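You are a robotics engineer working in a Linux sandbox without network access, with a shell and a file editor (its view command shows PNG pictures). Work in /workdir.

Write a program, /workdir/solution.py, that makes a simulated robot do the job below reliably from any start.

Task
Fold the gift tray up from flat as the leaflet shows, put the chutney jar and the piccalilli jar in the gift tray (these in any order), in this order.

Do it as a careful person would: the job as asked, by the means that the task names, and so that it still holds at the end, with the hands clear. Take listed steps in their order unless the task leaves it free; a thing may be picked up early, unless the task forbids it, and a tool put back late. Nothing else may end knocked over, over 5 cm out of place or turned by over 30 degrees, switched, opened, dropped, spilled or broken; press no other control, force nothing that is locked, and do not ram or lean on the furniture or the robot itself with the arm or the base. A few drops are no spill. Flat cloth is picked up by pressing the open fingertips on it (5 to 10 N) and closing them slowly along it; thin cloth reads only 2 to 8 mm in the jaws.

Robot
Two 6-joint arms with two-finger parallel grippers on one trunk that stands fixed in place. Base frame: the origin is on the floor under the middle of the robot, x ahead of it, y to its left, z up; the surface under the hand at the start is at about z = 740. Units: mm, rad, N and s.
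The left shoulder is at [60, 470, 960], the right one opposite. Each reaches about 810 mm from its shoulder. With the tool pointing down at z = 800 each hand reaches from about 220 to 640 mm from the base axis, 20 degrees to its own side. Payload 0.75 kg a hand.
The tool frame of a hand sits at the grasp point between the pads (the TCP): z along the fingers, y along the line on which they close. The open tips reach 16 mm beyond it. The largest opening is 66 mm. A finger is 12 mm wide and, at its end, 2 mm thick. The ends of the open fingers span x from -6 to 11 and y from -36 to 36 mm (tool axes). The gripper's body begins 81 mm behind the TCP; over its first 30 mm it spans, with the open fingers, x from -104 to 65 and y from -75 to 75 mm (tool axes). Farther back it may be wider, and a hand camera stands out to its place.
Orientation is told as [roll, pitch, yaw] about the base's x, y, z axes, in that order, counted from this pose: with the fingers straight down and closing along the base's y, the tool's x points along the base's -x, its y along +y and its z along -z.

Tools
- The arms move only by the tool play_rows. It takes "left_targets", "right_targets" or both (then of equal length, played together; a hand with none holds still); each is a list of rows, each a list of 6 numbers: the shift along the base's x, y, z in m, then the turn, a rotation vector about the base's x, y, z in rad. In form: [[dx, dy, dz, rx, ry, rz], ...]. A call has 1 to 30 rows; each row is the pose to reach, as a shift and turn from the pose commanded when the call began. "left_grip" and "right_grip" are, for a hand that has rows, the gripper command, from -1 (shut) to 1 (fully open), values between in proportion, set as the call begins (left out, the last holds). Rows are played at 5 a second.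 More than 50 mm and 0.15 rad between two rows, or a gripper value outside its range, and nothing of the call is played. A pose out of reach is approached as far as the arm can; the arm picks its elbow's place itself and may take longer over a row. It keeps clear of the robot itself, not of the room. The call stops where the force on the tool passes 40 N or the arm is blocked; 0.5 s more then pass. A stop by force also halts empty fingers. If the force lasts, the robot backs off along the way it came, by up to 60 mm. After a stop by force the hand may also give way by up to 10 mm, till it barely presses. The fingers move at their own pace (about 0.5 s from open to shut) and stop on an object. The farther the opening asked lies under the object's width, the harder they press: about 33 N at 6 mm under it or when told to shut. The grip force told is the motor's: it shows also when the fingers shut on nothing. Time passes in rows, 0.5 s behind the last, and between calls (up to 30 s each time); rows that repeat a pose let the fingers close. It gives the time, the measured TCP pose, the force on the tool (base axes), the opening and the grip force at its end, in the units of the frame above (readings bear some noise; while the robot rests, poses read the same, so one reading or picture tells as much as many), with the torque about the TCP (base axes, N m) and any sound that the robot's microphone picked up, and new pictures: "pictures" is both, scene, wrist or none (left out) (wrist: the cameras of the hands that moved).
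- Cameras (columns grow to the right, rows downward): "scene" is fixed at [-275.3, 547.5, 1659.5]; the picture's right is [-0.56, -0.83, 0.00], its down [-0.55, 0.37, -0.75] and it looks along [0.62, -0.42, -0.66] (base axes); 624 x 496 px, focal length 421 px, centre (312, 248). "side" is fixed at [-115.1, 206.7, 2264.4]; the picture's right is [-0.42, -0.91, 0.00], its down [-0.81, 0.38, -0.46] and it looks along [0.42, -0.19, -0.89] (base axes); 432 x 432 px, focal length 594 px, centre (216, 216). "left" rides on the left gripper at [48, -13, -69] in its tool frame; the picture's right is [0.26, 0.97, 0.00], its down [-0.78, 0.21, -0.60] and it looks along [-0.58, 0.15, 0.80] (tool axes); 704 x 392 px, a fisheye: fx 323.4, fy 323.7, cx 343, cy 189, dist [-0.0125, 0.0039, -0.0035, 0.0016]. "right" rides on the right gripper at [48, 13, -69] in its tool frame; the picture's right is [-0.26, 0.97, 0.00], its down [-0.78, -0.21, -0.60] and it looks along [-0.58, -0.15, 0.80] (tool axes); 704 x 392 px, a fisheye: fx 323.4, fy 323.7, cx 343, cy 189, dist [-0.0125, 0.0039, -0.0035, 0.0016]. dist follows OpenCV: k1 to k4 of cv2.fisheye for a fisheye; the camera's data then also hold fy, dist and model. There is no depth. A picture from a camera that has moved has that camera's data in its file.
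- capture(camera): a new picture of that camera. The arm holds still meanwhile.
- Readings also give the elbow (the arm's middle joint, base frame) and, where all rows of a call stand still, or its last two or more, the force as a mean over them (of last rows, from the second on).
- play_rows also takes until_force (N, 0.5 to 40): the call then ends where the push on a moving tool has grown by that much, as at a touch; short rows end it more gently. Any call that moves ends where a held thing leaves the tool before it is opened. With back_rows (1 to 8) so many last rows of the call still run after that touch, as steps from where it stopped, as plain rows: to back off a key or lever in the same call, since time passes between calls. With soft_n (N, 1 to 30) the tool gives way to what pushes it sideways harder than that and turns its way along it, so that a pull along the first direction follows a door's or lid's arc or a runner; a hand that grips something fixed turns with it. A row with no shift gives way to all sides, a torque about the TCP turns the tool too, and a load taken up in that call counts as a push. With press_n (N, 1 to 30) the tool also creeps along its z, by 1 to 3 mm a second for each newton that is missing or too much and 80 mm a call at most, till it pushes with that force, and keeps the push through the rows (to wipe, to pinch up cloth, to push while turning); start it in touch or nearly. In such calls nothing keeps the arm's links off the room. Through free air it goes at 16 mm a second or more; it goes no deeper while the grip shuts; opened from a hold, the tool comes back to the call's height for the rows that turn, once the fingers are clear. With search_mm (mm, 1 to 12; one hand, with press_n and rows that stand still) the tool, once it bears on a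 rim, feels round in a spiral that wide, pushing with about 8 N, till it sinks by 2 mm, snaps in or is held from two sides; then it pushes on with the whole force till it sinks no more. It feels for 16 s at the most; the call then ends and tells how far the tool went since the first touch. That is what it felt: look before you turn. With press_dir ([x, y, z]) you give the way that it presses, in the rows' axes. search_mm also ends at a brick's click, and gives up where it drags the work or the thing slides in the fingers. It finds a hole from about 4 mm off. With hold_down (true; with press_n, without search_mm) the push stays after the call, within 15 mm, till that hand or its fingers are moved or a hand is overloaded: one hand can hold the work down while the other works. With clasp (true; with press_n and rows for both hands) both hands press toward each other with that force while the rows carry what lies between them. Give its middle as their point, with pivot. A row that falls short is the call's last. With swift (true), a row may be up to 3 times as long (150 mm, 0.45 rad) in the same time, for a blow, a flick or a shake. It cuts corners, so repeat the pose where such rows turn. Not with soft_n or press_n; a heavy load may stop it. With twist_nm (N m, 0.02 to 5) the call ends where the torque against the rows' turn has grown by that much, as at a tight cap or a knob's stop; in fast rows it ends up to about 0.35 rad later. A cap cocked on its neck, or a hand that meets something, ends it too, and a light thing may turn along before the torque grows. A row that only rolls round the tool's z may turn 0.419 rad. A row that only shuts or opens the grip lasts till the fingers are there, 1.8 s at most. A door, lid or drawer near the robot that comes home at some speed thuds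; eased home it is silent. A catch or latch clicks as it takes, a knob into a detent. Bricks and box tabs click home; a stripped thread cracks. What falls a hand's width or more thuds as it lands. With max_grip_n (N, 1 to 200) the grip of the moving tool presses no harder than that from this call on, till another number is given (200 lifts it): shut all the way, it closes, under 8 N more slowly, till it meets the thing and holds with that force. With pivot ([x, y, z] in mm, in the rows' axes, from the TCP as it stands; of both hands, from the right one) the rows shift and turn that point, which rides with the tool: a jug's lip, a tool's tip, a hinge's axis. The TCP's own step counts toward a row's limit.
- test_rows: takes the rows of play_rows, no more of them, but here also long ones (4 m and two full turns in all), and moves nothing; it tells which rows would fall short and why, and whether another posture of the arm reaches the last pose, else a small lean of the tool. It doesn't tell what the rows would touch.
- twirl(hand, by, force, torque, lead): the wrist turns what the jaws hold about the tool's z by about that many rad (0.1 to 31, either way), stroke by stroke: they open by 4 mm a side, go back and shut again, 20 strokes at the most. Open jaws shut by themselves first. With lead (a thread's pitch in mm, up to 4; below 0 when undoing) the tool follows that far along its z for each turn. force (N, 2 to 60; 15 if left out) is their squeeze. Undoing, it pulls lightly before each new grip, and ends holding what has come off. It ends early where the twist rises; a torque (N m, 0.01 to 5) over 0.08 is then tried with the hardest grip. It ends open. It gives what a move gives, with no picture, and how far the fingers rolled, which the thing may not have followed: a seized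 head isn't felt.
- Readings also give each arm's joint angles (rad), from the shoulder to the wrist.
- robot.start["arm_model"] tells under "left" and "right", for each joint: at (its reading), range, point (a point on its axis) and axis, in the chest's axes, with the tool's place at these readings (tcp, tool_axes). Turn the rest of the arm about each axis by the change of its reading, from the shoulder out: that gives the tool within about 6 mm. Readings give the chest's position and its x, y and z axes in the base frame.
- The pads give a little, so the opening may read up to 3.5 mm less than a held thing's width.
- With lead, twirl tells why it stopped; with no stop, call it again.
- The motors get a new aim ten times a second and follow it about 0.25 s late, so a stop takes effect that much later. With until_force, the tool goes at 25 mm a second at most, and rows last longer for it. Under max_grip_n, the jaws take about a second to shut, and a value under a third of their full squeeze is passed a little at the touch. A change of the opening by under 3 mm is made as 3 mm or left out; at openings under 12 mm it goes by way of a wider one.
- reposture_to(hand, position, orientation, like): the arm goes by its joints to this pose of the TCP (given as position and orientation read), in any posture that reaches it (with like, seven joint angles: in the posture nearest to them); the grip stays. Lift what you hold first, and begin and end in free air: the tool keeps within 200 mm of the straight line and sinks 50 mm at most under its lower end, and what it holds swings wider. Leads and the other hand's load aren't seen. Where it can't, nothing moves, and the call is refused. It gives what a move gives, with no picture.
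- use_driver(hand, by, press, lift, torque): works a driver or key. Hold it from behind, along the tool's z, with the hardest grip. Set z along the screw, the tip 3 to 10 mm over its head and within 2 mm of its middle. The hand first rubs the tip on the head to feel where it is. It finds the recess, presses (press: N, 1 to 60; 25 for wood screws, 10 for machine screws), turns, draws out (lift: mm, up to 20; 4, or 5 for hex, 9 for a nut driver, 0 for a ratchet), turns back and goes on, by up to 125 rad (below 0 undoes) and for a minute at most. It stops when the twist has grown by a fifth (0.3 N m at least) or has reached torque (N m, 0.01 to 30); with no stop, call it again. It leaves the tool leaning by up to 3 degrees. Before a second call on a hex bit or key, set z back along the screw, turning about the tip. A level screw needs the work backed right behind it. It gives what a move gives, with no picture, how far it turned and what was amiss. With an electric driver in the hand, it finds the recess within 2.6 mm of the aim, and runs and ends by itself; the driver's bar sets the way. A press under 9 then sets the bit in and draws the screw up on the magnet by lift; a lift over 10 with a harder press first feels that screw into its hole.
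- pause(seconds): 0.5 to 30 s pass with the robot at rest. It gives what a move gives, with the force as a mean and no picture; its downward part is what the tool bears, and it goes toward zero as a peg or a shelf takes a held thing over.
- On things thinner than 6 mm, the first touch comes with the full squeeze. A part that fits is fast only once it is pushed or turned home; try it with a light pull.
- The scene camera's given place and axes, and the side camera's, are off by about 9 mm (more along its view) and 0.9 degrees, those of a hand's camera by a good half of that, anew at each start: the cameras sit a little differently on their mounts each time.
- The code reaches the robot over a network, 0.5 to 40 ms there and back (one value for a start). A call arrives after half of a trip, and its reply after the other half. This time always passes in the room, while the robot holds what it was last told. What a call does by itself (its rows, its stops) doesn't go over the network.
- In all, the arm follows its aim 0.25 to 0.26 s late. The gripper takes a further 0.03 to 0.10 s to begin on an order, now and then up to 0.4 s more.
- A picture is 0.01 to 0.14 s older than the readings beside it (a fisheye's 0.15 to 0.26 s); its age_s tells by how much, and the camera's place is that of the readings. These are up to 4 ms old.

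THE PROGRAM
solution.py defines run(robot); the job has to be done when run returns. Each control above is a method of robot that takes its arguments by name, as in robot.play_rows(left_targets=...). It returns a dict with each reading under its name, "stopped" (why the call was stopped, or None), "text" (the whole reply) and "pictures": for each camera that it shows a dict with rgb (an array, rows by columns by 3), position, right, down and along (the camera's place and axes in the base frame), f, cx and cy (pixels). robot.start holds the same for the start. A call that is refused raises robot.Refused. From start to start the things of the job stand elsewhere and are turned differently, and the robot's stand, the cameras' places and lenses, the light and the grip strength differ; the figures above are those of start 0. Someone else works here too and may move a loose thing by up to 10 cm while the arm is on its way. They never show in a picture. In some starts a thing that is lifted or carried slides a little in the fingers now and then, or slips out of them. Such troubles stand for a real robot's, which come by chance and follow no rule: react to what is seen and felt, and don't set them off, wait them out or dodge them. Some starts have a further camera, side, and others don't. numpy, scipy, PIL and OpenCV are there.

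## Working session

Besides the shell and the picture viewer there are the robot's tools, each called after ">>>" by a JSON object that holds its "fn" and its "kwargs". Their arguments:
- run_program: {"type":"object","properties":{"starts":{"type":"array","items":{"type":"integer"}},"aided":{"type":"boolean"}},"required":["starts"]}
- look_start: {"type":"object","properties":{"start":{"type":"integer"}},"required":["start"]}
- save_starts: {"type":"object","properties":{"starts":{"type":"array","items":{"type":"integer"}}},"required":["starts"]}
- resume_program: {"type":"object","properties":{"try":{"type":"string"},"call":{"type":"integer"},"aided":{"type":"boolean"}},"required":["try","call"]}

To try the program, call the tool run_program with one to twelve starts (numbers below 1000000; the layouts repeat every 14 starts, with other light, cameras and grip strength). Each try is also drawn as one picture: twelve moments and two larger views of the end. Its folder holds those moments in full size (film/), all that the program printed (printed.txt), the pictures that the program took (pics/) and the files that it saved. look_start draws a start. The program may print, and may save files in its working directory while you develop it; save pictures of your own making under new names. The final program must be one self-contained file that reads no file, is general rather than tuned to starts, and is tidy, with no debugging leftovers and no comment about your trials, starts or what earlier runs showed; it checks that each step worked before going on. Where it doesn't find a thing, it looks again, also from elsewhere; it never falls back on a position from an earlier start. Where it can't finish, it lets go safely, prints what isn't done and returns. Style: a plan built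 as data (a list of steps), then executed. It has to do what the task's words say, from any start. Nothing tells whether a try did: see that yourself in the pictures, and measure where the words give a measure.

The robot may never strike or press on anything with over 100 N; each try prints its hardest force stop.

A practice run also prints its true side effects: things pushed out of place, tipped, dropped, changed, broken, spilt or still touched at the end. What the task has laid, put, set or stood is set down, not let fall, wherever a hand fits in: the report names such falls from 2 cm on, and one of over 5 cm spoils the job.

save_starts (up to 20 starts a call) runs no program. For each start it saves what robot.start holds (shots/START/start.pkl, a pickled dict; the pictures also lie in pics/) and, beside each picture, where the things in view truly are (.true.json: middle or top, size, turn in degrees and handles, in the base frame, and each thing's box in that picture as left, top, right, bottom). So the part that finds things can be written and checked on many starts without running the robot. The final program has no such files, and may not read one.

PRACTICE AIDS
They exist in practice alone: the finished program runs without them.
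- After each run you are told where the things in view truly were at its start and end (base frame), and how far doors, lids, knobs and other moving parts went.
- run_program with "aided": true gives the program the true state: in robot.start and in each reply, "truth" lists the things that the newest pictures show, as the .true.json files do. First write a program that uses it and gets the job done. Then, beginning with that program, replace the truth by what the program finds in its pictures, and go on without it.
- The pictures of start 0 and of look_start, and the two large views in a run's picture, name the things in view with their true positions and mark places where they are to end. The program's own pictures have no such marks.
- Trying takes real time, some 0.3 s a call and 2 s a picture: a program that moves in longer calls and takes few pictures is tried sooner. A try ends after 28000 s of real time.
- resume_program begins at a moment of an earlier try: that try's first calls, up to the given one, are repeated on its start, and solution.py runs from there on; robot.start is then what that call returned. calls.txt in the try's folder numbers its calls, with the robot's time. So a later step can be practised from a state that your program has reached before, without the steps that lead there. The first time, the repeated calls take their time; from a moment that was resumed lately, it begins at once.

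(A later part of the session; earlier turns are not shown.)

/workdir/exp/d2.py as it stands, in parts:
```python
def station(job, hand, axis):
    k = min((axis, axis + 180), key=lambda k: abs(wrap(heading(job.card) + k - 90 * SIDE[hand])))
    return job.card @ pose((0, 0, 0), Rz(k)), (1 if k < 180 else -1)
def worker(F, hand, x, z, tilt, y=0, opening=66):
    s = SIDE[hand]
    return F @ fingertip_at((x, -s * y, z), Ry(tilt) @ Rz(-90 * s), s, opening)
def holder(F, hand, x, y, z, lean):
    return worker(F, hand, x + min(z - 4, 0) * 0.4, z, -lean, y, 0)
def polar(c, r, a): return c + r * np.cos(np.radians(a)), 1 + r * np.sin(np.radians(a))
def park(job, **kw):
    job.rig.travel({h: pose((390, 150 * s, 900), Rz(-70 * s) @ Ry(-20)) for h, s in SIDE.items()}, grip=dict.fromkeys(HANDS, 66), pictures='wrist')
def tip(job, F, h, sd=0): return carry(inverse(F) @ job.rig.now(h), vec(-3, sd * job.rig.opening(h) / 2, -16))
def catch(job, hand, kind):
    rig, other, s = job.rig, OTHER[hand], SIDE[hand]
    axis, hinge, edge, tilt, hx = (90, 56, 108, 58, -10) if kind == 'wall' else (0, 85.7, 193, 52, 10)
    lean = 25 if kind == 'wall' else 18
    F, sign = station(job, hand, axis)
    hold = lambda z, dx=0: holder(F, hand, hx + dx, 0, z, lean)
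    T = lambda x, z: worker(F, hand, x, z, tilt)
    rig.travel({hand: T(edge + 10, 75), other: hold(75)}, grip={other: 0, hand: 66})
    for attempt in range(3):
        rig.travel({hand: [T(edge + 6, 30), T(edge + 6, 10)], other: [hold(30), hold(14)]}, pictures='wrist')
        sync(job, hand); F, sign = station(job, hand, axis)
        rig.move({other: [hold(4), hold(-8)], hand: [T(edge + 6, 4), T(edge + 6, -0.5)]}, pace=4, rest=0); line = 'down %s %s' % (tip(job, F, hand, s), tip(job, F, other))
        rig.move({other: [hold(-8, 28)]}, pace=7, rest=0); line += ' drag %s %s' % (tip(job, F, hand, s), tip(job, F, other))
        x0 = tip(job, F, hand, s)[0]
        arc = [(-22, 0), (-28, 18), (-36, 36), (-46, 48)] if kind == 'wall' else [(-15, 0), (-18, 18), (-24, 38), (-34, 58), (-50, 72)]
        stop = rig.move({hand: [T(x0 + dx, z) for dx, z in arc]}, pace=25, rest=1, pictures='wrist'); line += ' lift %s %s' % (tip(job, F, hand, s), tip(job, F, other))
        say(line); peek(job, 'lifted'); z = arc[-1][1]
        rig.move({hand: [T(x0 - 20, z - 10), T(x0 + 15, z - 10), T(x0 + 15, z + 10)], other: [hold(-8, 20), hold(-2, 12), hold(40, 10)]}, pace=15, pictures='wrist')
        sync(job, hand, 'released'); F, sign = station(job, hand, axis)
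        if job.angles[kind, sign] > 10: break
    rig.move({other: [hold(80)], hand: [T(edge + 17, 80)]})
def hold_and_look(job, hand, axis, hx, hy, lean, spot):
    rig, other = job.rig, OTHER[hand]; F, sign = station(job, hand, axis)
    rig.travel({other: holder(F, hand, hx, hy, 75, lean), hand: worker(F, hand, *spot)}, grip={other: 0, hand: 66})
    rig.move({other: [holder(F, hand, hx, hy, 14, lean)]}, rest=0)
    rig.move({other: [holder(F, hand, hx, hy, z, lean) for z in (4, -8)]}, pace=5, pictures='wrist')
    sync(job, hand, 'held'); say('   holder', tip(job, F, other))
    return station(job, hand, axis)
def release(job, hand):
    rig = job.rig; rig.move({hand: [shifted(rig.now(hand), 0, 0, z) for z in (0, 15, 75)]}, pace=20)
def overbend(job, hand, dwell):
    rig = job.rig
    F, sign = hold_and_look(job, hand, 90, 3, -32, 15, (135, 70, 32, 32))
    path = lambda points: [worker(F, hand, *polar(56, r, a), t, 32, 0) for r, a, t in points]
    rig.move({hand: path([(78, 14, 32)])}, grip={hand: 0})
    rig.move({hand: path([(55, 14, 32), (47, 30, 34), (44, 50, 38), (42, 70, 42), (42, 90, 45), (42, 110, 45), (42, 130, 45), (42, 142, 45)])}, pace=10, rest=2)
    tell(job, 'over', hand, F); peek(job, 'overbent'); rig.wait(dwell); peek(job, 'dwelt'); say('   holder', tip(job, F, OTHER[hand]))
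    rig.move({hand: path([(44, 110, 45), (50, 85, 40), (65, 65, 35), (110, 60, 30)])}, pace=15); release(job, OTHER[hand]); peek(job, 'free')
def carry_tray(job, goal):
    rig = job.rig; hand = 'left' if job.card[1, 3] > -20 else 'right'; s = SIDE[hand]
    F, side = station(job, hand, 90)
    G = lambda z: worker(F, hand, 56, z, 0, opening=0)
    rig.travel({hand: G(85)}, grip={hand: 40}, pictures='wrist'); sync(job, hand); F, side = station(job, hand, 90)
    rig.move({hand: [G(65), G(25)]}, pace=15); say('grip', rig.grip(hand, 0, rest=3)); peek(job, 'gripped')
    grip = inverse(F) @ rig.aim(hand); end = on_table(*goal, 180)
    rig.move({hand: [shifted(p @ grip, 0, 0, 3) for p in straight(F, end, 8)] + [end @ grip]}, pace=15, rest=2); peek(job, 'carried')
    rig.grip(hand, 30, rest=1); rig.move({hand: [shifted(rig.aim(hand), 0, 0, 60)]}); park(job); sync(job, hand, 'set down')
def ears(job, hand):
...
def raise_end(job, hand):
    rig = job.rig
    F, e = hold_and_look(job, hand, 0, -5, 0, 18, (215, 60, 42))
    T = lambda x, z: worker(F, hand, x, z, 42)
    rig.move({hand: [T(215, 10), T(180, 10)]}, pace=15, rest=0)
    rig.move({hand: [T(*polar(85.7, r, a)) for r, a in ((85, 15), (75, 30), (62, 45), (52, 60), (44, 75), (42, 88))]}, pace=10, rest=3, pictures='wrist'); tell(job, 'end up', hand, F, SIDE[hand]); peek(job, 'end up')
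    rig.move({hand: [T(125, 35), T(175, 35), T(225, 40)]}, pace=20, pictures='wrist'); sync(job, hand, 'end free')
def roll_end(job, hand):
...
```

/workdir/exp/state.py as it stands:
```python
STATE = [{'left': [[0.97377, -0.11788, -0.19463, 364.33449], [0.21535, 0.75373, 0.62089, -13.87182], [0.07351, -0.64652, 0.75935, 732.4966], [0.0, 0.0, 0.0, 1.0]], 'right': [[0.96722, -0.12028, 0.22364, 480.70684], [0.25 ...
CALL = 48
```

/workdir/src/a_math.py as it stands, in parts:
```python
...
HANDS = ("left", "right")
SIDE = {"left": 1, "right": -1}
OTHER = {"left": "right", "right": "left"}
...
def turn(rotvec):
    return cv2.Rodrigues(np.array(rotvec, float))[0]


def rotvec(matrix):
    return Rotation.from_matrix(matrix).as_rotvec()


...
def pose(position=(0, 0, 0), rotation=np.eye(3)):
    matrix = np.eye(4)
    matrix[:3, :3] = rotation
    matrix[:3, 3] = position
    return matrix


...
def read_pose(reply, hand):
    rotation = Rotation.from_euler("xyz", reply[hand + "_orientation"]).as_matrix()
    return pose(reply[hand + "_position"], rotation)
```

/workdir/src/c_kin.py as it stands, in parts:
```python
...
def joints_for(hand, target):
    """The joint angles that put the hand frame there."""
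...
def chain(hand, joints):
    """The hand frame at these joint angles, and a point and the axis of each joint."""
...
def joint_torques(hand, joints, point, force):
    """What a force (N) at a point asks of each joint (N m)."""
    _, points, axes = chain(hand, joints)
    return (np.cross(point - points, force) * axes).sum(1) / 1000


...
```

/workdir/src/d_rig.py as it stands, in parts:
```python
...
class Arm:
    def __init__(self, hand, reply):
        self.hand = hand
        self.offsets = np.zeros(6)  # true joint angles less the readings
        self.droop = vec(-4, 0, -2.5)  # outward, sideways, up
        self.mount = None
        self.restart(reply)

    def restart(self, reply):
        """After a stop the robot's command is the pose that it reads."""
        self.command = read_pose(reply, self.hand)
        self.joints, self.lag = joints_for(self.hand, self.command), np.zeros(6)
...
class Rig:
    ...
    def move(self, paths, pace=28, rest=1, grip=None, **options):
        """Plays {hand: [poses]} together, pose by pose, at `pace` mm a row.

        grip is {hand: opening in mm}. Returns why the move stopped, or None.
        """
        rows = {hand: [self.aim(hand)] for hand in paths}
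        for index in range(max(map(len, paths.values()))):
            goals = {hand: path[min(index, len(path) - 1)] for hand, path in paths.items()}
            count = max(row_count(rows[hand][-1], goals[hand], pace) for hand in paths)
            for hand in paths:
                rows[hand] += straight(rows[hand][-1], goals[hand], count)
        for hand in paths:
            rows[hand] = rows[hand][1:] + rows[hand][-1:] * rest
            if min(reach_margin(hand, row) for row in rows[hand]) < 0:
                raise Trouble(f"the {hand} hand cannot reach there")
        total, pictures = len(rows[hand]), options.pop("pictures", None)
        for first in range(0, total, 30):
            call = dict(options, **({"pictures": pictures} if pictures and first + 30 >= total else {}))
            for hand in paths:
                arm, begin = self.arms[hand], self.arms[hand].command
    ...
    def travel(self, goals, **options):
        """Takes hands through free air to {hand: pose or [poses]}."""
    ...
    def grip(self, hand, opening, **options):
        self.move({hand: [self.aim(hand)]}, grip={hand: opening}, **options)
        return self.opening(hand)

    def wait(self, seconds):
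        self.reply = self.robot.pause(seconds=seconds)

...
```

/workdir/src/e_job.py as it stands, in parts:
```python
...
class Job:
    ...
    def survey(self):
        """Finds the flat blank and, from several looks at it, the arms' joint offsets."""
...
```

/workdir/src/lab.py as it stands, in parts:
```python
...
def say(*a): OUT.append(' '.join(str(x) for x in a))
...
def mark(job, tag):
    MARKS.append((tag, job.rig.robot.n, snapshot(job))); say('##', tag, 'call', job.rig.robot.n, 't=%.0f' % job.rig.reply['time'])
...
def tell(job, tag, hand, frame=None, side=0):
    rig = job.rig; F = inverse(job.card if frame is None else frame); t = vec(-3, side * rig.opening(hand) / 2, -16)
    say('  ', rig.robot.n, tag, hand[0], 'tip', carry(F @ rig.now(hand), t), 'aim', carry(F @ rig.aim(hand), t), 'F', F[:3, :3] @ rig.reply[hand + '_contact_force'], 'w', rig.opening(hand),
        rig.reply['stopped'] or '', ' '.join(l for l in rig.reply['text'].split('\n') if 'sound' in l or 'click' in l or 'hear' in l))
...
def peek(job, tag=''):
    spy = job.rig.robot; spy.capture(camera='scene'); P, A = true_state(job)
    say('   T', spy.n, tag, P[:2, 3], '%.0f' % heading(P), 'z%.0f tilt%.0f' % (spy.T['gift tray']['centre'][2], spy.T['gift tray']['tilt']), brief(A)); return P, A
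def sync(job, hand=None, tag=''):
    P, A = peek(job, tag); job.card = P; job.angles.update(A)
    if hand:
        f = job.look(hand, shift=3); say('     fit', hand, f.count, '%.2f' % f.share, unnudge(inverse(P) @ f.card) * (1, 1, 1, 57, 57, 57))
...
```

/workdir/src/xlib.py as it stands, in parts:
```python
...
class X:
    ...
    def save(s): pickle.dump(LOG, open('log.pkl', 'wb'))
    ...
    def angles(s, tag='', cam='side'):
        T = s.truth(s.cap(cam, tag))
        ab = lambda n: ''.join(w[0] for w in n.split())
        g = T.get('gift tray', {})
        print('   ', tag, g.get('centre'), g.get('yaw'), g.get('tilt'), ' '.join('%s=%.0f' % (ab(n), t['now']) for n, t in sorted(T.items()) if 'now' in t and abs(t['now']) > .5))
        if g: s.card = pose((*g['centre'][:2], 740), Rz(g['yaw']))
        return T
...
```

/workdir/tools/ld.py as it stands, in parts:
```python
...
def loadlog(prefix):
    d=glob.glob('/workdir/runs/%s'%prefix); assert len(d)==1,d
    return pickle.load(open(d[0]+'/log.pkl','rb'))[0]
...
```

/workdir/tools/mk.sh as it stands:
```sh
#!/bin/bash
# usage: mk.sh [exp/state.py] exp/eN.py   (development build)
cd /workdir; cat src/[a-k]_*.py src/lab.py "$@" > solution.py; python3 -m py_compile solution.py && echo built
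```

```bash
cd /workdir
cat > /tmp/k.py <<'EOF'
exec(open('/workdir/tools/ld.py').read())
np.set_printoptions(precision=2)
rows=[]
for run in ('017_start11','017_start6','017_start20','017_start25','016_start11','016_start6','014_start3','014_start6','014_start11'):
    L=loadlog(run)
    for e in L:
        if e['name']!='play_rows' or e['r']['stopped']: continue
        a,b,c=pickle.loads(e['state'])
        for h in HANDS:
            if h+'_targets' not in e['kw']: continue
            r=e['r']; q=joints_for(h,read_pose(r,h)); qc=joints_for(h,b[h]['command'])
            P,pts,ax=chain(h,q); F=np.array(r[h+'_contact_force']); M=np.array(r[h+'_ft_torque'])
            tau=joint_torques(h,q,P[:3,3],F)+ax@M
            rows.append(np.concatenate([qc-q,tau,q,[h=='left',int(run.split('start')[1])]]))
R=np.array(rows); print(len(R))
for j in range(6):
    A=np.c_[R[:,j],np.ones(len(R))]; k=np.linalg.lstsq(A,-R[:,6+j],rcond=None)[0]; res=A@k+R[:,6+j]
    print(j,'kp,off',k,'res',res.std().round(3),'tau sd',R[:,6+j].std().round(3),'dq sd mrad',(1e3*R[:,j].std()).round(1),'range',(1e3*np.percentile(R[:,j],[1,99])))
for j in range(6):
    A=np.c_[R[:,:6],np.ones(len(R))]; k=np.linalg.lstsq(A,-R[:,6+j],rcond=None)[0]; res=A@k+R[:,6+j]
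    print(j,k,res.std().round(3))
np.save('/tmp/R.npy',R)
EOF
python3 /tmp/k.py
```

```text
622
0 kp,off [20.69  0.05] res 0.595 tau sd 0.654 dq sd mrad 13.1 range [-39.34  38.26]
1 kp,off [84.82  0.38] res 2.217 tau sd 2.769 dq sd mrad 19.6 range [-38.65  50.76]
2 kp,off [45.06  0.69] res 1.429 tau sd 1.63 dq sd mrad 17.4 range [-50.06  33.41]
3 kp,off [-0.25 -0.  ] res 0.277 tau sd 0.277 dq sd mrad 24.3 range [-30.61  91.96]
4 kp,off [ 0.01 -0.  ] res 0.953 tau sd 0.953 dq sd mrad 19.7 range [-50.94  41.02]
5 kp,off [0.23 0.  ] res 0.063 tau sd 0.063 dq sd mrad 25.3 range [-91.25  49.8 ]
0 [25.38  4.68 -5.38  4.87 -3.12  4.51 -0.04] 0.579
1 [ 43.5  120.83  54.78 -29.21 -27.88 -29.26   0.95] 1.752
2 [  9.7   25.75  71.31 -10.49  17.44  -8.53   1.  ] 1.324
3 [ 9.11  1.02  1.15  1.49 -0.53  0.4   0.02] 0.254
4 [ -5.13 -25.61  30.83   8.41  27.52   7.56   0.49] 0.665
5 [-0.84  0.08  0.28  0.74  0.6   0.83  0.  ] 0.06
```

```bash
cd /workdir; cat > /tmp/k2.py <<'EOF'
import numpy as np
np.set_printoptions(precision=2,suppress=True,linewidth=200)
R=np.load('/tmp/R.npy'); D=[]
for h in (0,1):
    r=R[R[:,18]==h]; d=np.diff(r,axis=0); ok=(d[:,19]==0)&(np.abs(d[:,12:18]).max(1)<0.15); D.append(d[ok])
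D=np.concatenate(D); print(len(D))
for j in range(6):
    k=np.linalg.lstsq(D[:,[j]],-D[:,6+j],rcond=None)[0]; res=D[:,[j]]@k+D[:,6+j]
    k2=np.linalg.lstsq(D[:,:6],-D[:,6+j],rcond=None)[0]; res2=D[:,:6]@k2+D[:,6+j]
    print(j,k,'res',res.std().round(3),'sd',D[:,6+j].std().round(3),'| all',k2,res2.std().round(3))
EOF
python3 /tmp/k2.py; cat > /tmp/k3.py <<'EOF'
exec(open('/workdir/tools/ld.py').read())
L=loadlog('017_start6')
for e in L[6:12]:
  if e['name']=='play_rows':
    a,b,c=pickle.loads(e['state']); r=e['r']
    for h in HANDS:
        q=joints_for(h,read_pose(r,h)); qc=joints_for(h,b[h]['command']); P,pts,ax=chain(h,q); F=np.array(r[h+'_contact_force']); M=np.array(r[h+'_ft_torque'])
        print(e['n'],h[0],'dq',(qc-q)*1e3,'dx',b[h]['command'][:3,3]-P[:3,3],'F',F,'M',M*10,'tau',10*(joint_torques(h,q,P[:3,3],F)+ax@M), 'q4 %.2f'%q[4])
print(L[11]['r']['text'][:700])
EOF
python3 /tmp/k3.py
```

```text
288
0 [34.98] res 0.845 sd 0.997 | all [ 36.19   5.65 -18.63  -1.6  -16.07  -2.33] 0.774
1 [128.21] res 2.532 sd 4.057 | all [ 16.46 156.64 142.44 -28.72  51.41 -34.29] 1.795
2 [132.78] res 1.514 sd 2.461 | all [  2.09  36.62 169.36  16.01  82.72 -12.22] 1.271
3 [30.89] res 0.455 sd 0.498 | all [16.47  0.67  2.87 36.1   2.24 18.81] 0.324
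4 [15.94] res 1.572 sd 1.578 | all [  1.52 -29.66  68.61   7.23  58.11  16.08] 0.777
5 [0.72] res 0.057 sd 0.057 | all [-1.5   0.04  0.48  3.03  0.43  2.08] 0.051
7 l dq [ -4.2  17.6 -38.    9.9  19.2 -12.8] dx [ 0.7 -3.7  0.6] F [-5.2  7.2 -0.5] M [-0.2 -0.9 -0.2] tau [-3.3 13.7 24.1  4.4 16.2  0.6] q4 1.10
7 r dq [  0.7   6.8   3.5  15.7  40.8 -24.5] dx [-0.7  3.3  3.4] F [ 3.3  2.  -4.8] M [ 1.  -0.2  0.9] tau [-3.4 14.8 -2.   0.9 -4.6 -0.3] q4 0.65
8 l dq [ -3.7  17.1 -26.    9.2   7.6  -4. ] dx [ 0.5 -2.6 -3. ] F [0.2 1.8 2.5] M [ 1.   0.2 -0.5] tau [  6.5 -11.9  -3.4   1.    2.    0.2] q4 1.00
8 r dq [  1.   25.  -15.1  -0.6  40.8 -17.2] dx [ 2.   5.6 -0.2] F [-1.3 -1.   3.7] M [-1.   0.8  0.5] tau [  1.6 -11.1   0.   -1.2   3.7  -0. ] q4 0.83
10 l dq [  3.7  26.2 -12.3  21.6  -4.   -7.3] dx [  3.2   4.7 -13.6] F [ 0.9  0.2 11.3] M [ 0.9  1.7 -1.3] tau [  4.  -67.4 -35.2  -8.2  -0.9   0.2] q4 0.97
10 r dq [ -1.   29.2 -17.7  -2.5  37.7 -18.8] dx [ 2.5  4.8 -2.1] F [-4.4 -3.7  6.3] M [-2.5  1.4  0. ] tau [  2.9 -13.1  12.9  -3.3   2.7   0.1] q4 0.86
11 l dq [-28.4  34.8 -42.1  16.   19.7 -10.7] dx [-13.8  -8.9  -9.7] F [-6.9 11.6 11.1] M [-0.6  0.  -0.2] tau [  2.1 -42.9   0.9  -1.8  21.1   0.3] q4 1.00
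11 r dq [ -2.4  29.  -17.1  -5.3  38.2 -16.2] dx [ 2.4  4.5 -2.1] F [-3.3 -3.6  6.9] M [-2.5  1.6  0.1] tau [ -0.  -17.1   8.   -1.8   4.1   0.2] q4 0.86
12 l dq [-33.7  32.2 -35.   14.3  16.5  -8.6] dx [-17.2 -10.1 -10.2] F [ 0.1 -0.3 -0.1] M [ 0.4 -0.4  0. ] tau [-0.5  0.1 -0.5  0.3 -0.5  0.1] q4 1.00
12 r dq [  60.1 -135.3 -110.1  -96.4 -180.7  177.3] dx [15.4 41.9 54.7] F [1.2 1.2 0.5] M [-1.   0.3 -0.2] tau [-0.5 -4.2 -6.9  1.1  1.4 -0. ] q4 0.83
time: 28.3
left_position: [398.7, -58.7, 761.5]
left_orientation: [-0.51, 0.002, -0.349]
left_contact_force: [0.1, -0.3, -0.1]
left_ft_torque: [0.04, -0.04, 0.0]
left_gripper_width: 0.0
left_grasp_force: 22.7
left_joint angles: [0.866, 1.1, 0.0, 0.838, 0.529, 1.007, 0.272]
left_elbow: [251.1, 245.8, 1042.9]
right_position: [348.9, -157.2, 785.2]
right_orientation: [1.012, -0.026, -0.449]
right_contact_force: [1.2, 1.2, 0.5]
right_ft_torque: [-0.1, 0.03, -0.02]
right_gripper_width: 66.1
right_grasp_force: 0.1
right_joint angles: [0.648, 0.548, 0.0, 2.393, 2.609, 0.834, -1.482]
right_elbow: [225.0, -345.1, 1185.0]
right joints allow a turn about the tool's z of: [4.538, -1.571]
chest position:
```

```bash
cd /workdir; cat > /tmp/k.py <<'EOF'
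exec(open('/workdir/tools/ld.py').read())
np.set_printoptions(precision=2)
def data(run,h,n0=0,n1=999):
    out=[]
    for e in loadlog(run):
        if e['name']!='play_rows' or e['r']['stopped'] or not n0<e['n']<n1 or h+'_targets' not in e['kw']: continue
        a,b,c=pickle.loads(e['state']); r=e['r']; q=joints_for(h,read_pose(r,h))
        P,pts,ax=chain(h,q); tau=joint_torques(h,q,P[:3,3],np.array(r[h+'_contact_force']))+ax@np.array(r[h+'_ft_torque'])
        rows=np.array(e['kw'][h+'_targets']); still=len(rows)>1 and np.allclose(rows[-1],rows[-2])
        out.append((b[h]['command'],q,tau,still))
    return out
for run,h in (('017_start11','left'),('017_start11','right'),('017_start25','left'),('017_start25','right'),('016_start6','right')):
    D=data(run,h)
    def res(v,show=False):
        R=np.array([(joints_for(h,pose(C[:3,3]+v[:3],C[:3,:3]@turn(v[3:6]/1e3)))-q)*1e3+1e3*tau/v[6:12] for C,q,tau,s in D])
        return R if show else R.ravel()
    s=least_squares(res,np.r_[np.zeros(6),43,265,227,10,37,10],loss='soft_l1',f_scale=3)
    print(run,h,len(D),'off',s.x[:6],'kp',s.x[6:],'res',np.median(np.abs(res(s.x,1)),0))
    L=loadlog(run)
import pickle
for n in (11,6): S=pickle.load(open(f'/workdir/shots/{n}/start.pkl','rb')); print({k:S[k] for k in S if k.endswith(('position','orientation','force','torque'))})
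EOF
python3 /tmp/k.py
```

```text
017_start11 left 39 off [ -0.47   0.93   5.61 -13.99  -9.37   0.3 ] kp [    338.54     428.84     289.97     234.06    4108.64 6522309.45] res [ 3.37 11.13  6.81  2.72  3.8   4.62]
017_start11 right 45 off [  0.88   0.17   5.3    7.15 -14.74  -2.68] kp [    233.29     437.65     255.55    9764.99    1030.29 1450485.3 ] res [2.1  8.28 7.34 2.64 4.08 3.43]
017_start25 left 43 off [ -0.05   0.7    5.36 -10.2  -10.2    2.33] kp [1.09e+08 4.75e+02 3.72e+02 1.31e+08 3.06e+08 1.27e+08] res [3.71 7.29 4.96 4.28 4.03 4.9 ]
017_start25 right 49 off [  0.04  -0.53   3.96  10.62 -10.39  -4.11] kp [  1567.35    328.29    272.88    163.78    868.58 725877.83] res [1.79 6.37 5.91 2.88 4.58 3.41]
016_start6 right 35 off [  2.16  -1.6    4.85 -13.02 -12.29  -1.43] kp [    323.1      418.68     144.46     139.49    3915.3  1540347.27] res [2.28 7.55 5.93 4.14 4.25 4.09]
{'left_position': [274.4, 90.0, 1072.4], 'left_orientation': [0.012, 0.011, -0.003], 'left_contact_force': [0.2, 0.0, 0.5], 'left_ft_torque': [0.02, 0.01, -0.01], 'left_grasp_force': 0.0, 'right_position': [425.6, -252.5, 988.1], 'right_orientation': [-0.009, 0.014, 0.004], 'right_contact_force': [-0.9, 0.1, -0.1], 'right_ft_torque': [0.02, 0.01, -0.01], 'right_grasp_force': 0.1, 'chest position': [0.0, 0.0, 959.9]}
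{'left_position': [340.3, 91.0, 985.6], 'left_orientation': [0.014, 0.01, -0.004], 'left_contact_force': [0.3, -0.1, 0.3], 'left_ft_torque': [0.02, 0.0, -0.03], 'left_grasp_force': 0.0, 'right_position': [291.5, -746.9, 967.6], 'right_orientation': [0.019, 0.019, -0.002], 'right_contact_force': [-0.6, -0.2, 0.7], 'right_ft_torque': [0.01, -0.03, -0.01], 'right_grasp_force': 0.0, 'chest position': [0.1, -0.1, 959.9]}
```

```bash
cd /workdir; cat > /tmp/k4.py <<'EOF'
exec(open('/workdir/tools/ld.py').read())
for run in ('017_start6','017_start11'):
  L=loadlog(run); last=None
  for e in L[:75]:
    a,b,c=pickle.loads(e['state']); d=np.r_[b['left']['droop'],b['right']['droop']]
    if last is None or not np.allclose(d,last): print(e['n'],d,end=' | ')
    last=d
    if e['r'].get('stopped'): print('STOP',e['n'])
  print()
print(loadlog('017_start6')[11]['r']['stopped'])
EOF
python3 /tmp/k4.py
```

```text
1 [-4.   0.  -2.5 -4.   0.  -2.5] | 2 [-2.3 -0.1 -1.6 -3.2 -1.  -3.7] | 3 [-3.6  0.7 -1.7 -4.2 -1.7 -3. ] | 4 [-3.8  0.5 -2.3 -4.3 -2.1 -3.4] | 5 [-3.3 -0.1 -1.9 -4.  -3.2 -2.1] | 7 [-2.4  0.2 -1.6 -3.1 -2.8 -3.4] | 8 [-3.3 -0.1 -4.1 -3.  -2.6 -1.8] | 9 [-4.6 -0.3 -4.7 -3.6 -2.4 -2.3] | STOP 12
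17 [-0.4  3.9 -0.5 -5.  -1.8 -3.3] | STOP 20
25 [ 1.8  8.1  3.7 -4.1 -1.7 -3. ] | STOP 28
34 [ 6.  12.3  7.9 -4.7 -0.7 -4.6] | 35 [ 9.  13.8 12.1 -5.  -0.4 -4.6] | 43 [10.7 14.3 16.3 -5.2 -1.  -4.9] | 51 [10.6 14.2 19.5 -5.7 -1.6 -5.7] | 
1 [-4.   0.  -2.5 -4.   0.  -2.5] | 2 [-3.3  0.8 -1.2 -1.4 -0.4 -1.9] | 3 [-4.6 -0.2 -2.5 -2.3 -0.6 -2.8] | 4 [-4.9 -0.3 -3.1 -3.  -1.1 -2.3] | 5 [-5.  -0.5 -3.  -3.  -1.6 -1.7] | 7 [-3.8  0.7 -2.7 -1.3 -1.  -2.5] | 8 [-4.3 -0.1 -5.  -2.4 -0.6 -2.5] | 9 [-5.2 -1.1 -6.1 -4.1 -0.2 -2.5] | 18 [-4.3  0.1 -3.7 -4.2 -0.3 -4.5] | 19 [-5.8  0.3 -2.6 -5.1 -0.5 -6. ] | 28 [-5.9  0.3 -4.5 -2.5 -0.6 -6.5] | 41 [ -5.2  -0.2  -4.5  -5.   -0.2 -10.4] | 54 [-4.8  1.2 -3.2 -2.2 -0.6 -6.2] | 56 [-4.8  1.2 -3.2 -2.9 -0.5 -5.7] | 65 [-3.1  2.6  1.  -2.3 -0.4 -3.8] | 67 [-5.3  1.2 -2.9 -2.6 -0.2 -2.6] | 72 [-5.3  1.2 -2.9 -5.   0.5 -3.1] | 
stopped in row 3 (right hand): the force on the tool passed its limit at 40 N (the readings are from after the stop); the commanded pose is now the measured one
```

```bash
cd /workdir
python3 - <<'EOF'
import re
p='/workdir/src/d_rig.py'; s=open(p).read()
s=s.replace("""                for hand in paths:
                    self.arms[hand].restart(self.reply)
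                return stop""","""                for arm in self.arms.values():
                    arm.restart(self.reply)
                return stop""")
s=s.replace("""        self.restart(reply)

    def restart""","""        self.restart(reply)
        if np.linalg.norm(rotvec(self.command[:3, :3])) < 0.06:  # it has sagged from a level command
            self.command = pose(self.command[:3, 3])

    def restart""")
open(p,'w').write(s)
p='/workdir/exp/d2.py'; s=open(p).read()
a=s.index('def catch'); b=s.index('def hold_and_look')
s=s[:a]+'''def catch(job, hand, kind):
    rig, other, s = job.rig, OTHER[hand], SIDE[hand]
    axis, hinge, edge, tilt, hx, lean, force, rise = (90, 56, 108, 58, -20, 25, 13, 20) if kind == 'wall' else (0, 85.7, 193, 52, 20, 18, 9, 40)
    F, sign = station(job, hand, axis)
    hold = lambda z, dx=0: holder(F, hand, hx + dx, 0, z, lean)
    T = lambda x, z: worker(F, hand, x, z, tilt)
    rig.travel({hand: T(edge + 10, 75), other: hold(75)}, grip={other: 0, hand: 66})
    for attempt in range(3):
        rig.travel({hand: [T(edge + 6, 30), T(edge + 6, 10)], other: [hold(30), hold(14)]}, pictures='wrist')
        sync(job, hand); F, sign = station(job, hand, axis)
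        rig.move({other: [hold(4), hold(-8)], hand: [T(edge + 5, 4), T(edge + 5, -1)]}, pace=4, rest=0); line = 'down %s %s' % (tip(job, F, hand, s), tip(job, F, other))
        rig.move({other: [hold(-8, 22)]}, pace=8, rest=0); line += ' drag %s %s' % (tip(job, F, hand, s), tip(job, F, other))
        x0 = tip(job, F, hand, s)[0]
        for push in (7, 12, 17, 23):
            rig.move({hand: [T(x0 - push, -1)]}, rest=0); f = F[:3, :3].T @ rig.reply[hand + '_contact_force']
            if f[0] > force: break
        line += ' push %d %s F %s' % (push, tip(job, F, hand, s), f)
        rig.move({hand: [T(x0 - push - dx, z) for dx, z in ((0, 6), (2, rise * .7), (5, rise))]}, grip={hand: 14}, pace=25, rest=1); line += ' lift %s' % tip(job, F, hand, s)
        say(line); peek(job, 'lifted')
        rig.move({hand: [T(x0 + 10, rise + 20), T(x0 + 15, rise + 30)], other: [hold(-8, 15), hold(-2, 10), hold(40, 10)]}, pace=15); rig.grip(hand, 66, pictures='wrist')
        sync(job, hand, 'released'); F, sign = station(job, hand, axis)
        if job.angles[kind, sign] > 8: break
    rig.move({other: [hold(80)], hand: [T(edge + 17, 80)]})
'''+s[b:]
a=s.index('def overbend'); b=s.index('def carry_tray')
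s=s[:a]+'''def overbend(job, hand, dwell):
    rig = job.rig
    F, sign = hold_and_look(job, hand, 90, 3, -32, 15, (128, 45, 48, 32))
    path = lambda points: [worker(F, hand, *polar(56, r, a), 48, 32, 34) for r, a in points]
    rig.move({hand: path([(68, 15), (66, 3.5)])}, grip={hand: 34}, pace=12, rest=0)
    rig.move({hand: path([(44, 6)] + [(42, a) for a in (15, 30, 50, 70, 90, 110, 130, 145)])}, pace=10, rest=2)
    tell(job, 'over', hand, F, SIDE[hand]); peek(job, 'overbent')
    for t in dwell: rig.wait(t)
    peek(job, 'dwelt'); say('   holder', tip(job, F, OTHER[hand]))
    rig.move({hand: path([(44, 110), (50, 85), (65, 65), (110, 60)])}, pace=15); release(job, OTHER[hand]); peek(job, 'free')
'''+s[b:]
open(p,'w').write(s)
EOF
cat > exp/e12.py <<'EOF'
def experiment(job):
    rig = job.rig
    job.survey(); peek(job); mark(job, 'survey'); park(job)
    for hand in ('right', 'left'):
        catch(job, hand, 'wall'); mark(job, 'catch ' + hand)
    if min(job.angles['wall', 1], job.angles['wall', -1]) < 8: return
    for hand, dwell in (('right', [30]), ('left', [30, 30])):
        overbend(job, hand, dwell); mark(job, 'over ' + hand)
    park(job); sync(job, 'left'); carry_tray(job, (350, -20)); mark(job, 'carried')
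    for hand in ('right', 'left'):
        ears(job, hand); mark(job, 'ears ' + hand)
    park(job); sync(job, 'left'); mark(job, 'ears')
    catch(job, 'right', 'end'); mark(job, 'end caught')
    raise_end(job, 'right'); mark(job, 'raised')
    roll_end(job, 'right'); mark(job, 'rolled')
EOF
tools/mk.sh exp/d2.py exp/e12.py
```

```text
built
```

>>> {"fn": "run_program", "kwargs": {"starts": [11,6,20], "aided": true}}

```text
start 11: the program ran to its end; ended at 89 s after 78 calls; force stops 5, the hardest at 40 N; side effects: none; picture: runs/018_start11/film.png
truly, at the start (base frame, mm): gift tray middle [401.0, -32.0, 741.0], turned 16.0 degrees; chutney jar middle [456.0, 213.0, 762.0], turned 161.0 degrees; gift tray inside top [400.0, -28.0, 742.0], turned 16.0 degrees; piccalilli jar middle [236.0, -280.0, 762.0], turned -87.0 degrees; gift tray front wall middle [424.0, -111.0, 741.0], turned to -0.0 degrees (shut 90.0, open 0.0); gift tray left front ear middle [320.0, -139.0, 741.0], turned to -0.0 degrees (shut 90.0, open 0.0); gift tray right front ear middle [527.0, -79.0, 741.0], turned to -0.0 degrees (shut 90.0, open 0.0); gift tray left outer wall middle [294.0, -63.0, 741.0], turned to 0.0 degrees (shut 90.0, open 0.0); gift tray left back ear middle [276.0, 16.0, 741.0], turned to 0.0 degrees (shut 90.0, open 0.0); gift tray left wall top middle [267.0, -71.0, 741.0], turned to -0.0 degrees (shut 90.0, open 0.0); gift tray back wall middle [379.0, 47.0, 741.0], turned to -0.0 degrees (shut 90.0, open 0.0); gift tray left inner wall middle [240.0, -78.0, 741.0], turned to -0.0 degrees (shut 90.0, open 0.0); gift tray right outer wall middle [509.0, -1.0, 741.0], turned to 0.0 degrees (shut 90.0, open 0.0); gift tray right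 wall top middle [536.0, 7.0, 741.0], turned to -0.0 degrees (shut 90.0, open 0.0); gift tray right inner wall middle [563.0, 15.0, 741.0], turned to -0.0 degrees (shut 90.0, open 0.0); gift tray right back ear middle [483.0, 76.0, 741.0], turned to -0.0 degrees (shut 90.0, open 0.0)
truly, at the end (base frame, mm): gift tray middle [426.0, -42.0, 741.0], turned 17.0 degrees; chutney jar middle [456.0, 213.0, 762.0], turned 161.0 degrees; gift tray inside top [425.0, -39.0, 742.0], turned 17.0 degrees; piccalilli jar middle [236.0, -280.0, 762.0], turned -87.0 degrees; gift tray front wall middle [449.0, -117.0, 754.0], turned to 30.8 degrees (shut 90.0, open 0.0); gift tray back wall middle [402.0, 36.0, 742.0], turned to 1.8 degrees (shut 90.0, open 0.0); gift tray right front ear middle [552.0, -84.0, 754.0], turned to 0.2 degrees (shut 90.0, open 0.0); gift tray right outer wall middle [533.0, -9.0, 741.0], turned to 0.0 degrees (shut 90.0, open 0.0); gift tray left front ear middle [346.0, -148.0, 754.0], turned to 0.1 degrees (shut 90.0, open 0.0); gift tray left outer wall middle [319.0, -76.0, 741.0], turned to 0.1 degrees (shut 90.0, open 0.0); gift tray right wall top middle [560.0, -1.0, 741.0], turned to 0.0 degrees (shut 90.0, open 0.0); gift tray right back ear middle [505.0, 67.0, 742.0], turned to 0.4 degrees (shut 90.0, open 0.0); gift tray left back ear middle [299.0, 2.0, 742.0], turned to 0.6 degrees (shut 90.0, open 0.0); gift tray left wall top middle [292.0, -84.0, 741.0], turned to -0.0 degrees (shut 90.0, open 0.0); gift tray right inner wall middle [586.0, 8.0, 741.0], turned to -0.0 degrees (shut 90.0, open 0.0); gift tray left inner wall middle [265.0, -92.0, 741.0], turned to -0.0 degrees (shut 90.0, open 0.0)
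truly, parts that move: gift tray front wall turns from 90 (shut) to 0 (open) degrees: -0 at the start, -0 to 65.8 on the way, 30.8 at the end; gift tray left front ear turns from 90 (shut) to 0 (open) degrees: -0 at the start, -0 to 0.2 on the way, 0.1 at the end; gift tray right front ear turns from 90 (shut) to 0 (open) degrees: -0 at the start, -0 to 0.4 on the way, 0.2 at the end; gift tray left outer wall turns from 90 (shut) to 0 (open) degrees: 0 at the start, 0 to 0.7 on the way, 0.1 at the end; gift tray left back ear turns from 90 (shut) to 0 (open) degrees: 0 at the start, 0 to 0.8 on the way, 0.6 at the end; gift tray left wall top turns from 90 (shut) to 0 (open) degrees: -0 at the start, -0.1 to 0.1 on the way, -0 at the end; gift tray back wall turns from 90 (shut) to 0 (open) degrees: -0 at the start, -0 to 2.5 on the way, 1.8 at the end; gift tray left inner wall turns from 90 (shut) to 0 (open) degrees: -0 at the start, -0.1 to -0 on the way, -0 at the end

start 6: the program ran to its end; ended at 69 s after 53 calls; force stops 0; side effects: none; picture: runs/018_start6/film.png
truly, at the start (base frame, mm): gift tray middle [372.0, -61.0, 741.0], turned -24.0 degrees; chutney jar middle [451.0, 257.0, 762.0], turned -40.0 degrees; gift tray inside top [374.0, -58.0, 742.0], turned -24.0 degrees; piccalilli jar middle [547.0, -341.0, 762.0], turned 119.0 degrees; gift tray left back ear middle [306.0, 56.0, 741.0], turned to 0.0 degrees (shut 90.0, open 0.0); gift tray back wall middle [405.0, 14.0, 741.0], turned to -0.0 degrees (shut 90.0, open 0.0); gift tray left outer wall middle [270.0, -16.0, 741.0], turned to 0.0 degrees (shut 90.0, open 0.0); gift tray left wall top middle [244.0, -5.0, 741.0], turned to -0.0 degrees (shut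 90.0, open 0.0); gift tray left inner wall middle [218.0, 6.0, 741.0], turned to -0.0 degrees (shut 90.0, open 0.0); gift tray right back ear middle [503.0, -31.0, 741.0], turned to -0.0 degrees (shut 90.0, open 0.0); gift tray left front ear middle [241.0, -92.0, 741.0], turned to -0.0 degrees (shut 90.0, open 0.0); gift tray front wall middle [339.0, -137.0, 741.0], turned to -0.0 degrees (shut 90.0, open 0.0); gift tray right outer wall middle [475.0, -106.0, 741.0], turned to 0.0 degrees (shut 90.0, open 0.0); gift tray right wall top middle [501.0, -118.0, 741.0], turned to -0.0 degrees (shut 90.0, open 0.0); gift tray right front ear middle [439.0, -178.0, 741.0], turned to -0.0 degrees (shut 90.0, open 0.0); gift tray right inner wall middle [526.0, -129.0, 741.0], turned to -0.0 degrees (shut 90.0, open 0.0)
truly, at the end (base frame, mm): gift tray middle [384.0, -57.0, 741.0], turned -25.0 degrees; chutney jar middle [451.0, 257.0, 762.0], turned -40.0 degrees; gift tray inside top [386.0, -53.0, 742.0], turned -25.0 degrees; piccalilli jar middle [547.0, -341.0, 762.0], turned 119.0 degrees; gift tray front wall middle [350.0, -131.0, 741.0], turned to 0.9 degrees (shut 90.0, open 0.0); gift tray back wall middle [418.0, 17.0, 749.0], turned to 16.9 degrees (shut 90.0, open 0.0); gift tray right outer wall middle [486.0, -103.0, 741.0], turned to 0.0 degrees (shut 90.0, open 0.0); gift tray right front ear middle [449.0, -175.0, 741.0], turned to 0.2 degrees (shut 90.0, open 0.0); gift tray left outer wall middle [282.0, -10.0, 741.0], turned to 0.0 degrees (shut 90.0, open 0.0); gift tray right back ear middle [515.0, -30.0, 748.0], turned to 0.6 degrees (shut 90.0, open 0.0); gift tray left front ear middle [253.0, -85.0, 741.0], turned to 0.2 degrees (shut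 90.0, open 0.0); gift tray left back ear middle [319.0, 60.0, 748.0], turned to 0.3 degrees (shut 90.0, open 0.0); gift tray right wall top middle [512.0, -115.0, 741.0], turned to 0.0 degrees (shut 90.0, open 0.0); gift tray left wall top middle [257.0, 2.0, 741.0], turned to -0.0 degrees (shut 90.0, open 0.0); gift tray right inner wall middle [537.0, -127.0, 741.0], turned to 0.0 degrees (shut 90.0, open 0.0); gift tray left inner wall middle [231.0, 14.0, 741.0], turned to -0.0 degrees (shut 90.0, open 0.0)
truly, parts that move: gift tray left back ear turns from 90 (shut) to 0 (open) degrees: 0 at the start, 0 to 0.4 on the way, 0.3 at the end; gift tray back wall turns from 90 (shut) to 0 (open) degrees: -0 at the start, -0 to 44.1 on the way, 16.9 at the end; gift tray left outer wall turns from 90 (shut) to 0 (open) degrees: 0 at the start, 0 to 0.4 on the way, 0 at the end; gift tray left wall top turns from 90 (shut) to 0 (open) degrees: -0 at the start, -0.1 to -0 on the way, -0 at the end; gift tray left inner wall turns from 90 (shut) to 0 (open) degrees: -0 at the start, -0.1 to -0 on the way, -0 at the end; gift tray right back ear turns from 90 (shut) to 0 (open) degrees: -0 at the start, -0 to 0.7 on the way, 0.6 at the end; gift tray left front ear turns from 90 (shut) to 0 (open) degrees: -0 at the start, -0 to 0.2 on the way, 0.2 at the end; gift tray front wall turns from 90 (shut) to 0 (open) degrees: -0 at the start, -0 to 0.9 on the way, 0.9 at the end

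start 20: the program ran to its end; ended at 93 s after 79 calls; force stops 0; side effects: none; picture: runs/018_start20/film.png
truly, at the start (base frame, mm): gift tray middle [372.0, -61.0, 741.0], turned -24.0 degrees; chutney jar middle [451.0, 257.0, 762.0], turned -40.0 degrees; gift tray inside top [374.0, -58.0, 742.0], turned -24.0 degrees; piccalilli jar middle [547.0, -341.0, 762.0], turned 119.0 degrees; gift tray left back ear middle [306.0, 56.0, 741.0], turned to 0.0 degrees (shut 90.0, open 0.0); gift tray back wall middle [405.0, 14.0, 741.0], turned to -0.0 degrees (shut 90.0, open 0.0); gift tray left outer wall middle [270.0, -16.0, 741.0], turned to 0.0 degrees (shut 90.0, open 0.0); gift tray front wall middle [339.0, -137.0, 741.0], turned to -0.0 degrees (shut 90.0, open 0.0); gift tray right front ear middle [439.0, -178.0, 741.0], turned to -0.0 degrees (shut 90.0, open 0.0); gift tray left wall top middle [244.0, -5.0, 741.0], turned to -0.0 degrees (shut 90.0, open 0.0); gift tray left inner wall middle [218.0, 6.0, 741.0], turned to -0.0 degrees (shut 90.0, open 0.0); gift tray right outer wall middle [475.0, -106.0, 741.0], turned to 0.0 degrees (shut 90.0, open 0.0); gift tray right wall top middle [501.0, -118.0, 741.0], turned to -0.0 degrees (shut 90.0, open 0.0); gift tray right back ear middle [503.0, -31.0, 741.0], turned to -0.0 degrees (shut 90.0, open 0.0); gift tray left front ear middle [241.0, -92.0, 741.0], turned to -0.0 degrees (shut 90.0, open 0.0); gift tray right inner wall middle [526.0, -129.0, 741.0], turned to -0.0 degrees (shut 90.0, open 0.0)
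truly, at the end (base frame, mm): gift tray middle [400.0, -44.0, 741.0], turned -28.0 degrees; chutney jar middle [451.0, 257.0, 762.0], turned -40.0 degrees; gift tray inside top [402.0, -40.0, 742.0], turned -28.0 degrees; piccalilli jar middle [547.0, -341.0, 762.0], turned 119.0 degrees; gift tray front wall middle [361.0, -116.0, 741.0], turned to 0.7 degrees (shut 90.0, open 0.0); gift tray back wall middle [439.0, 27.0, 749.0], turned to 17.6 degrees (shut 90.0, open 0.0); gift tray right outer wall middle [499.0, -97.0, 741.0], turned to 0.0 degrees (shut 90.0, open 0.0); gift tray left outer wall middle [302.0, 10.0, 741.0], turned to 0.0 degrees (shut 90.0, open 0.0); gift tray right front ear middle [457.0, -166.0, 742.0], turned to 0.6 degrees (shut 90.0, open 0.0); gift tray left front ear middle [267.0, -63.0, 742.0], turned to 0.7 degrees (shut 90.0, open 0.0); gift tray right back ear middle [533.0, -25.0, 749.0], turned to 0.5 degrees (shut 90.0, open 0.0); gift tray left back ear middle [343.0, 77.0, 749.0], turned to 0.4 degrees (shut 90.0, open 0.0); gift tray right wall top middle [524.0, -111.0, 741.0], turned to 0.1 degrees (shut 90.0, open 0.0); gift tray left wall top middle [277.0, 23.0, 741.0], turned to 0.0 degrees (shut 90.0, open 0.0); gift tray right inner wall middle [548.0, -124.0, 741.0], turned to 0.0 degrees (shut 90.0, open 0.0); gift tray left inner wall middle [253.0, 36.0, 741.0], turned to -0.0 degrees (shut 90.0, open 0.0)
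truly, parts that move: gift tray left back ear turns from 90 (shut) to 0 (open) degrees: 0 at the start, 0 to 0.5 on the way, 0.4 at the end; gift tray back wall turns from 90 (shut) to 0 (open) degrees: -0 at the start, -0 to 45.4 on the way, 17.6 at the end; gift tray left outer wall turns from 90 (shut) to 0 (open) degrees: 0 at the start, 0 to 0.5 on the way, 0 at the end; gift tray front wall turns from 90 (shut) to 0 (open) degrees: -0 at the start, -0 to 0.7 on the way, 0.7 at the end; gift tray right front ear turns from 90 (shut) to 0 (open) degrees: -0 at the start, -0 to 0.6 on the way, 0.6 at the end; gift tray left wall top turns from 90 (shut) to 0 (open) degrees: -0 at the start, -0.2 to -0 on the way, 0 at the end; gift tray left inner wall turns from 90 (shut) to 0 (open) degrees: -0 at the start, -0.2 to -0 on the way, -0 at the end; gift tray right outer wall turns from 90 (shut) to 0 (open) degrees: 0 at the start, 0 to 0.5 on the way, 0 at the end
```

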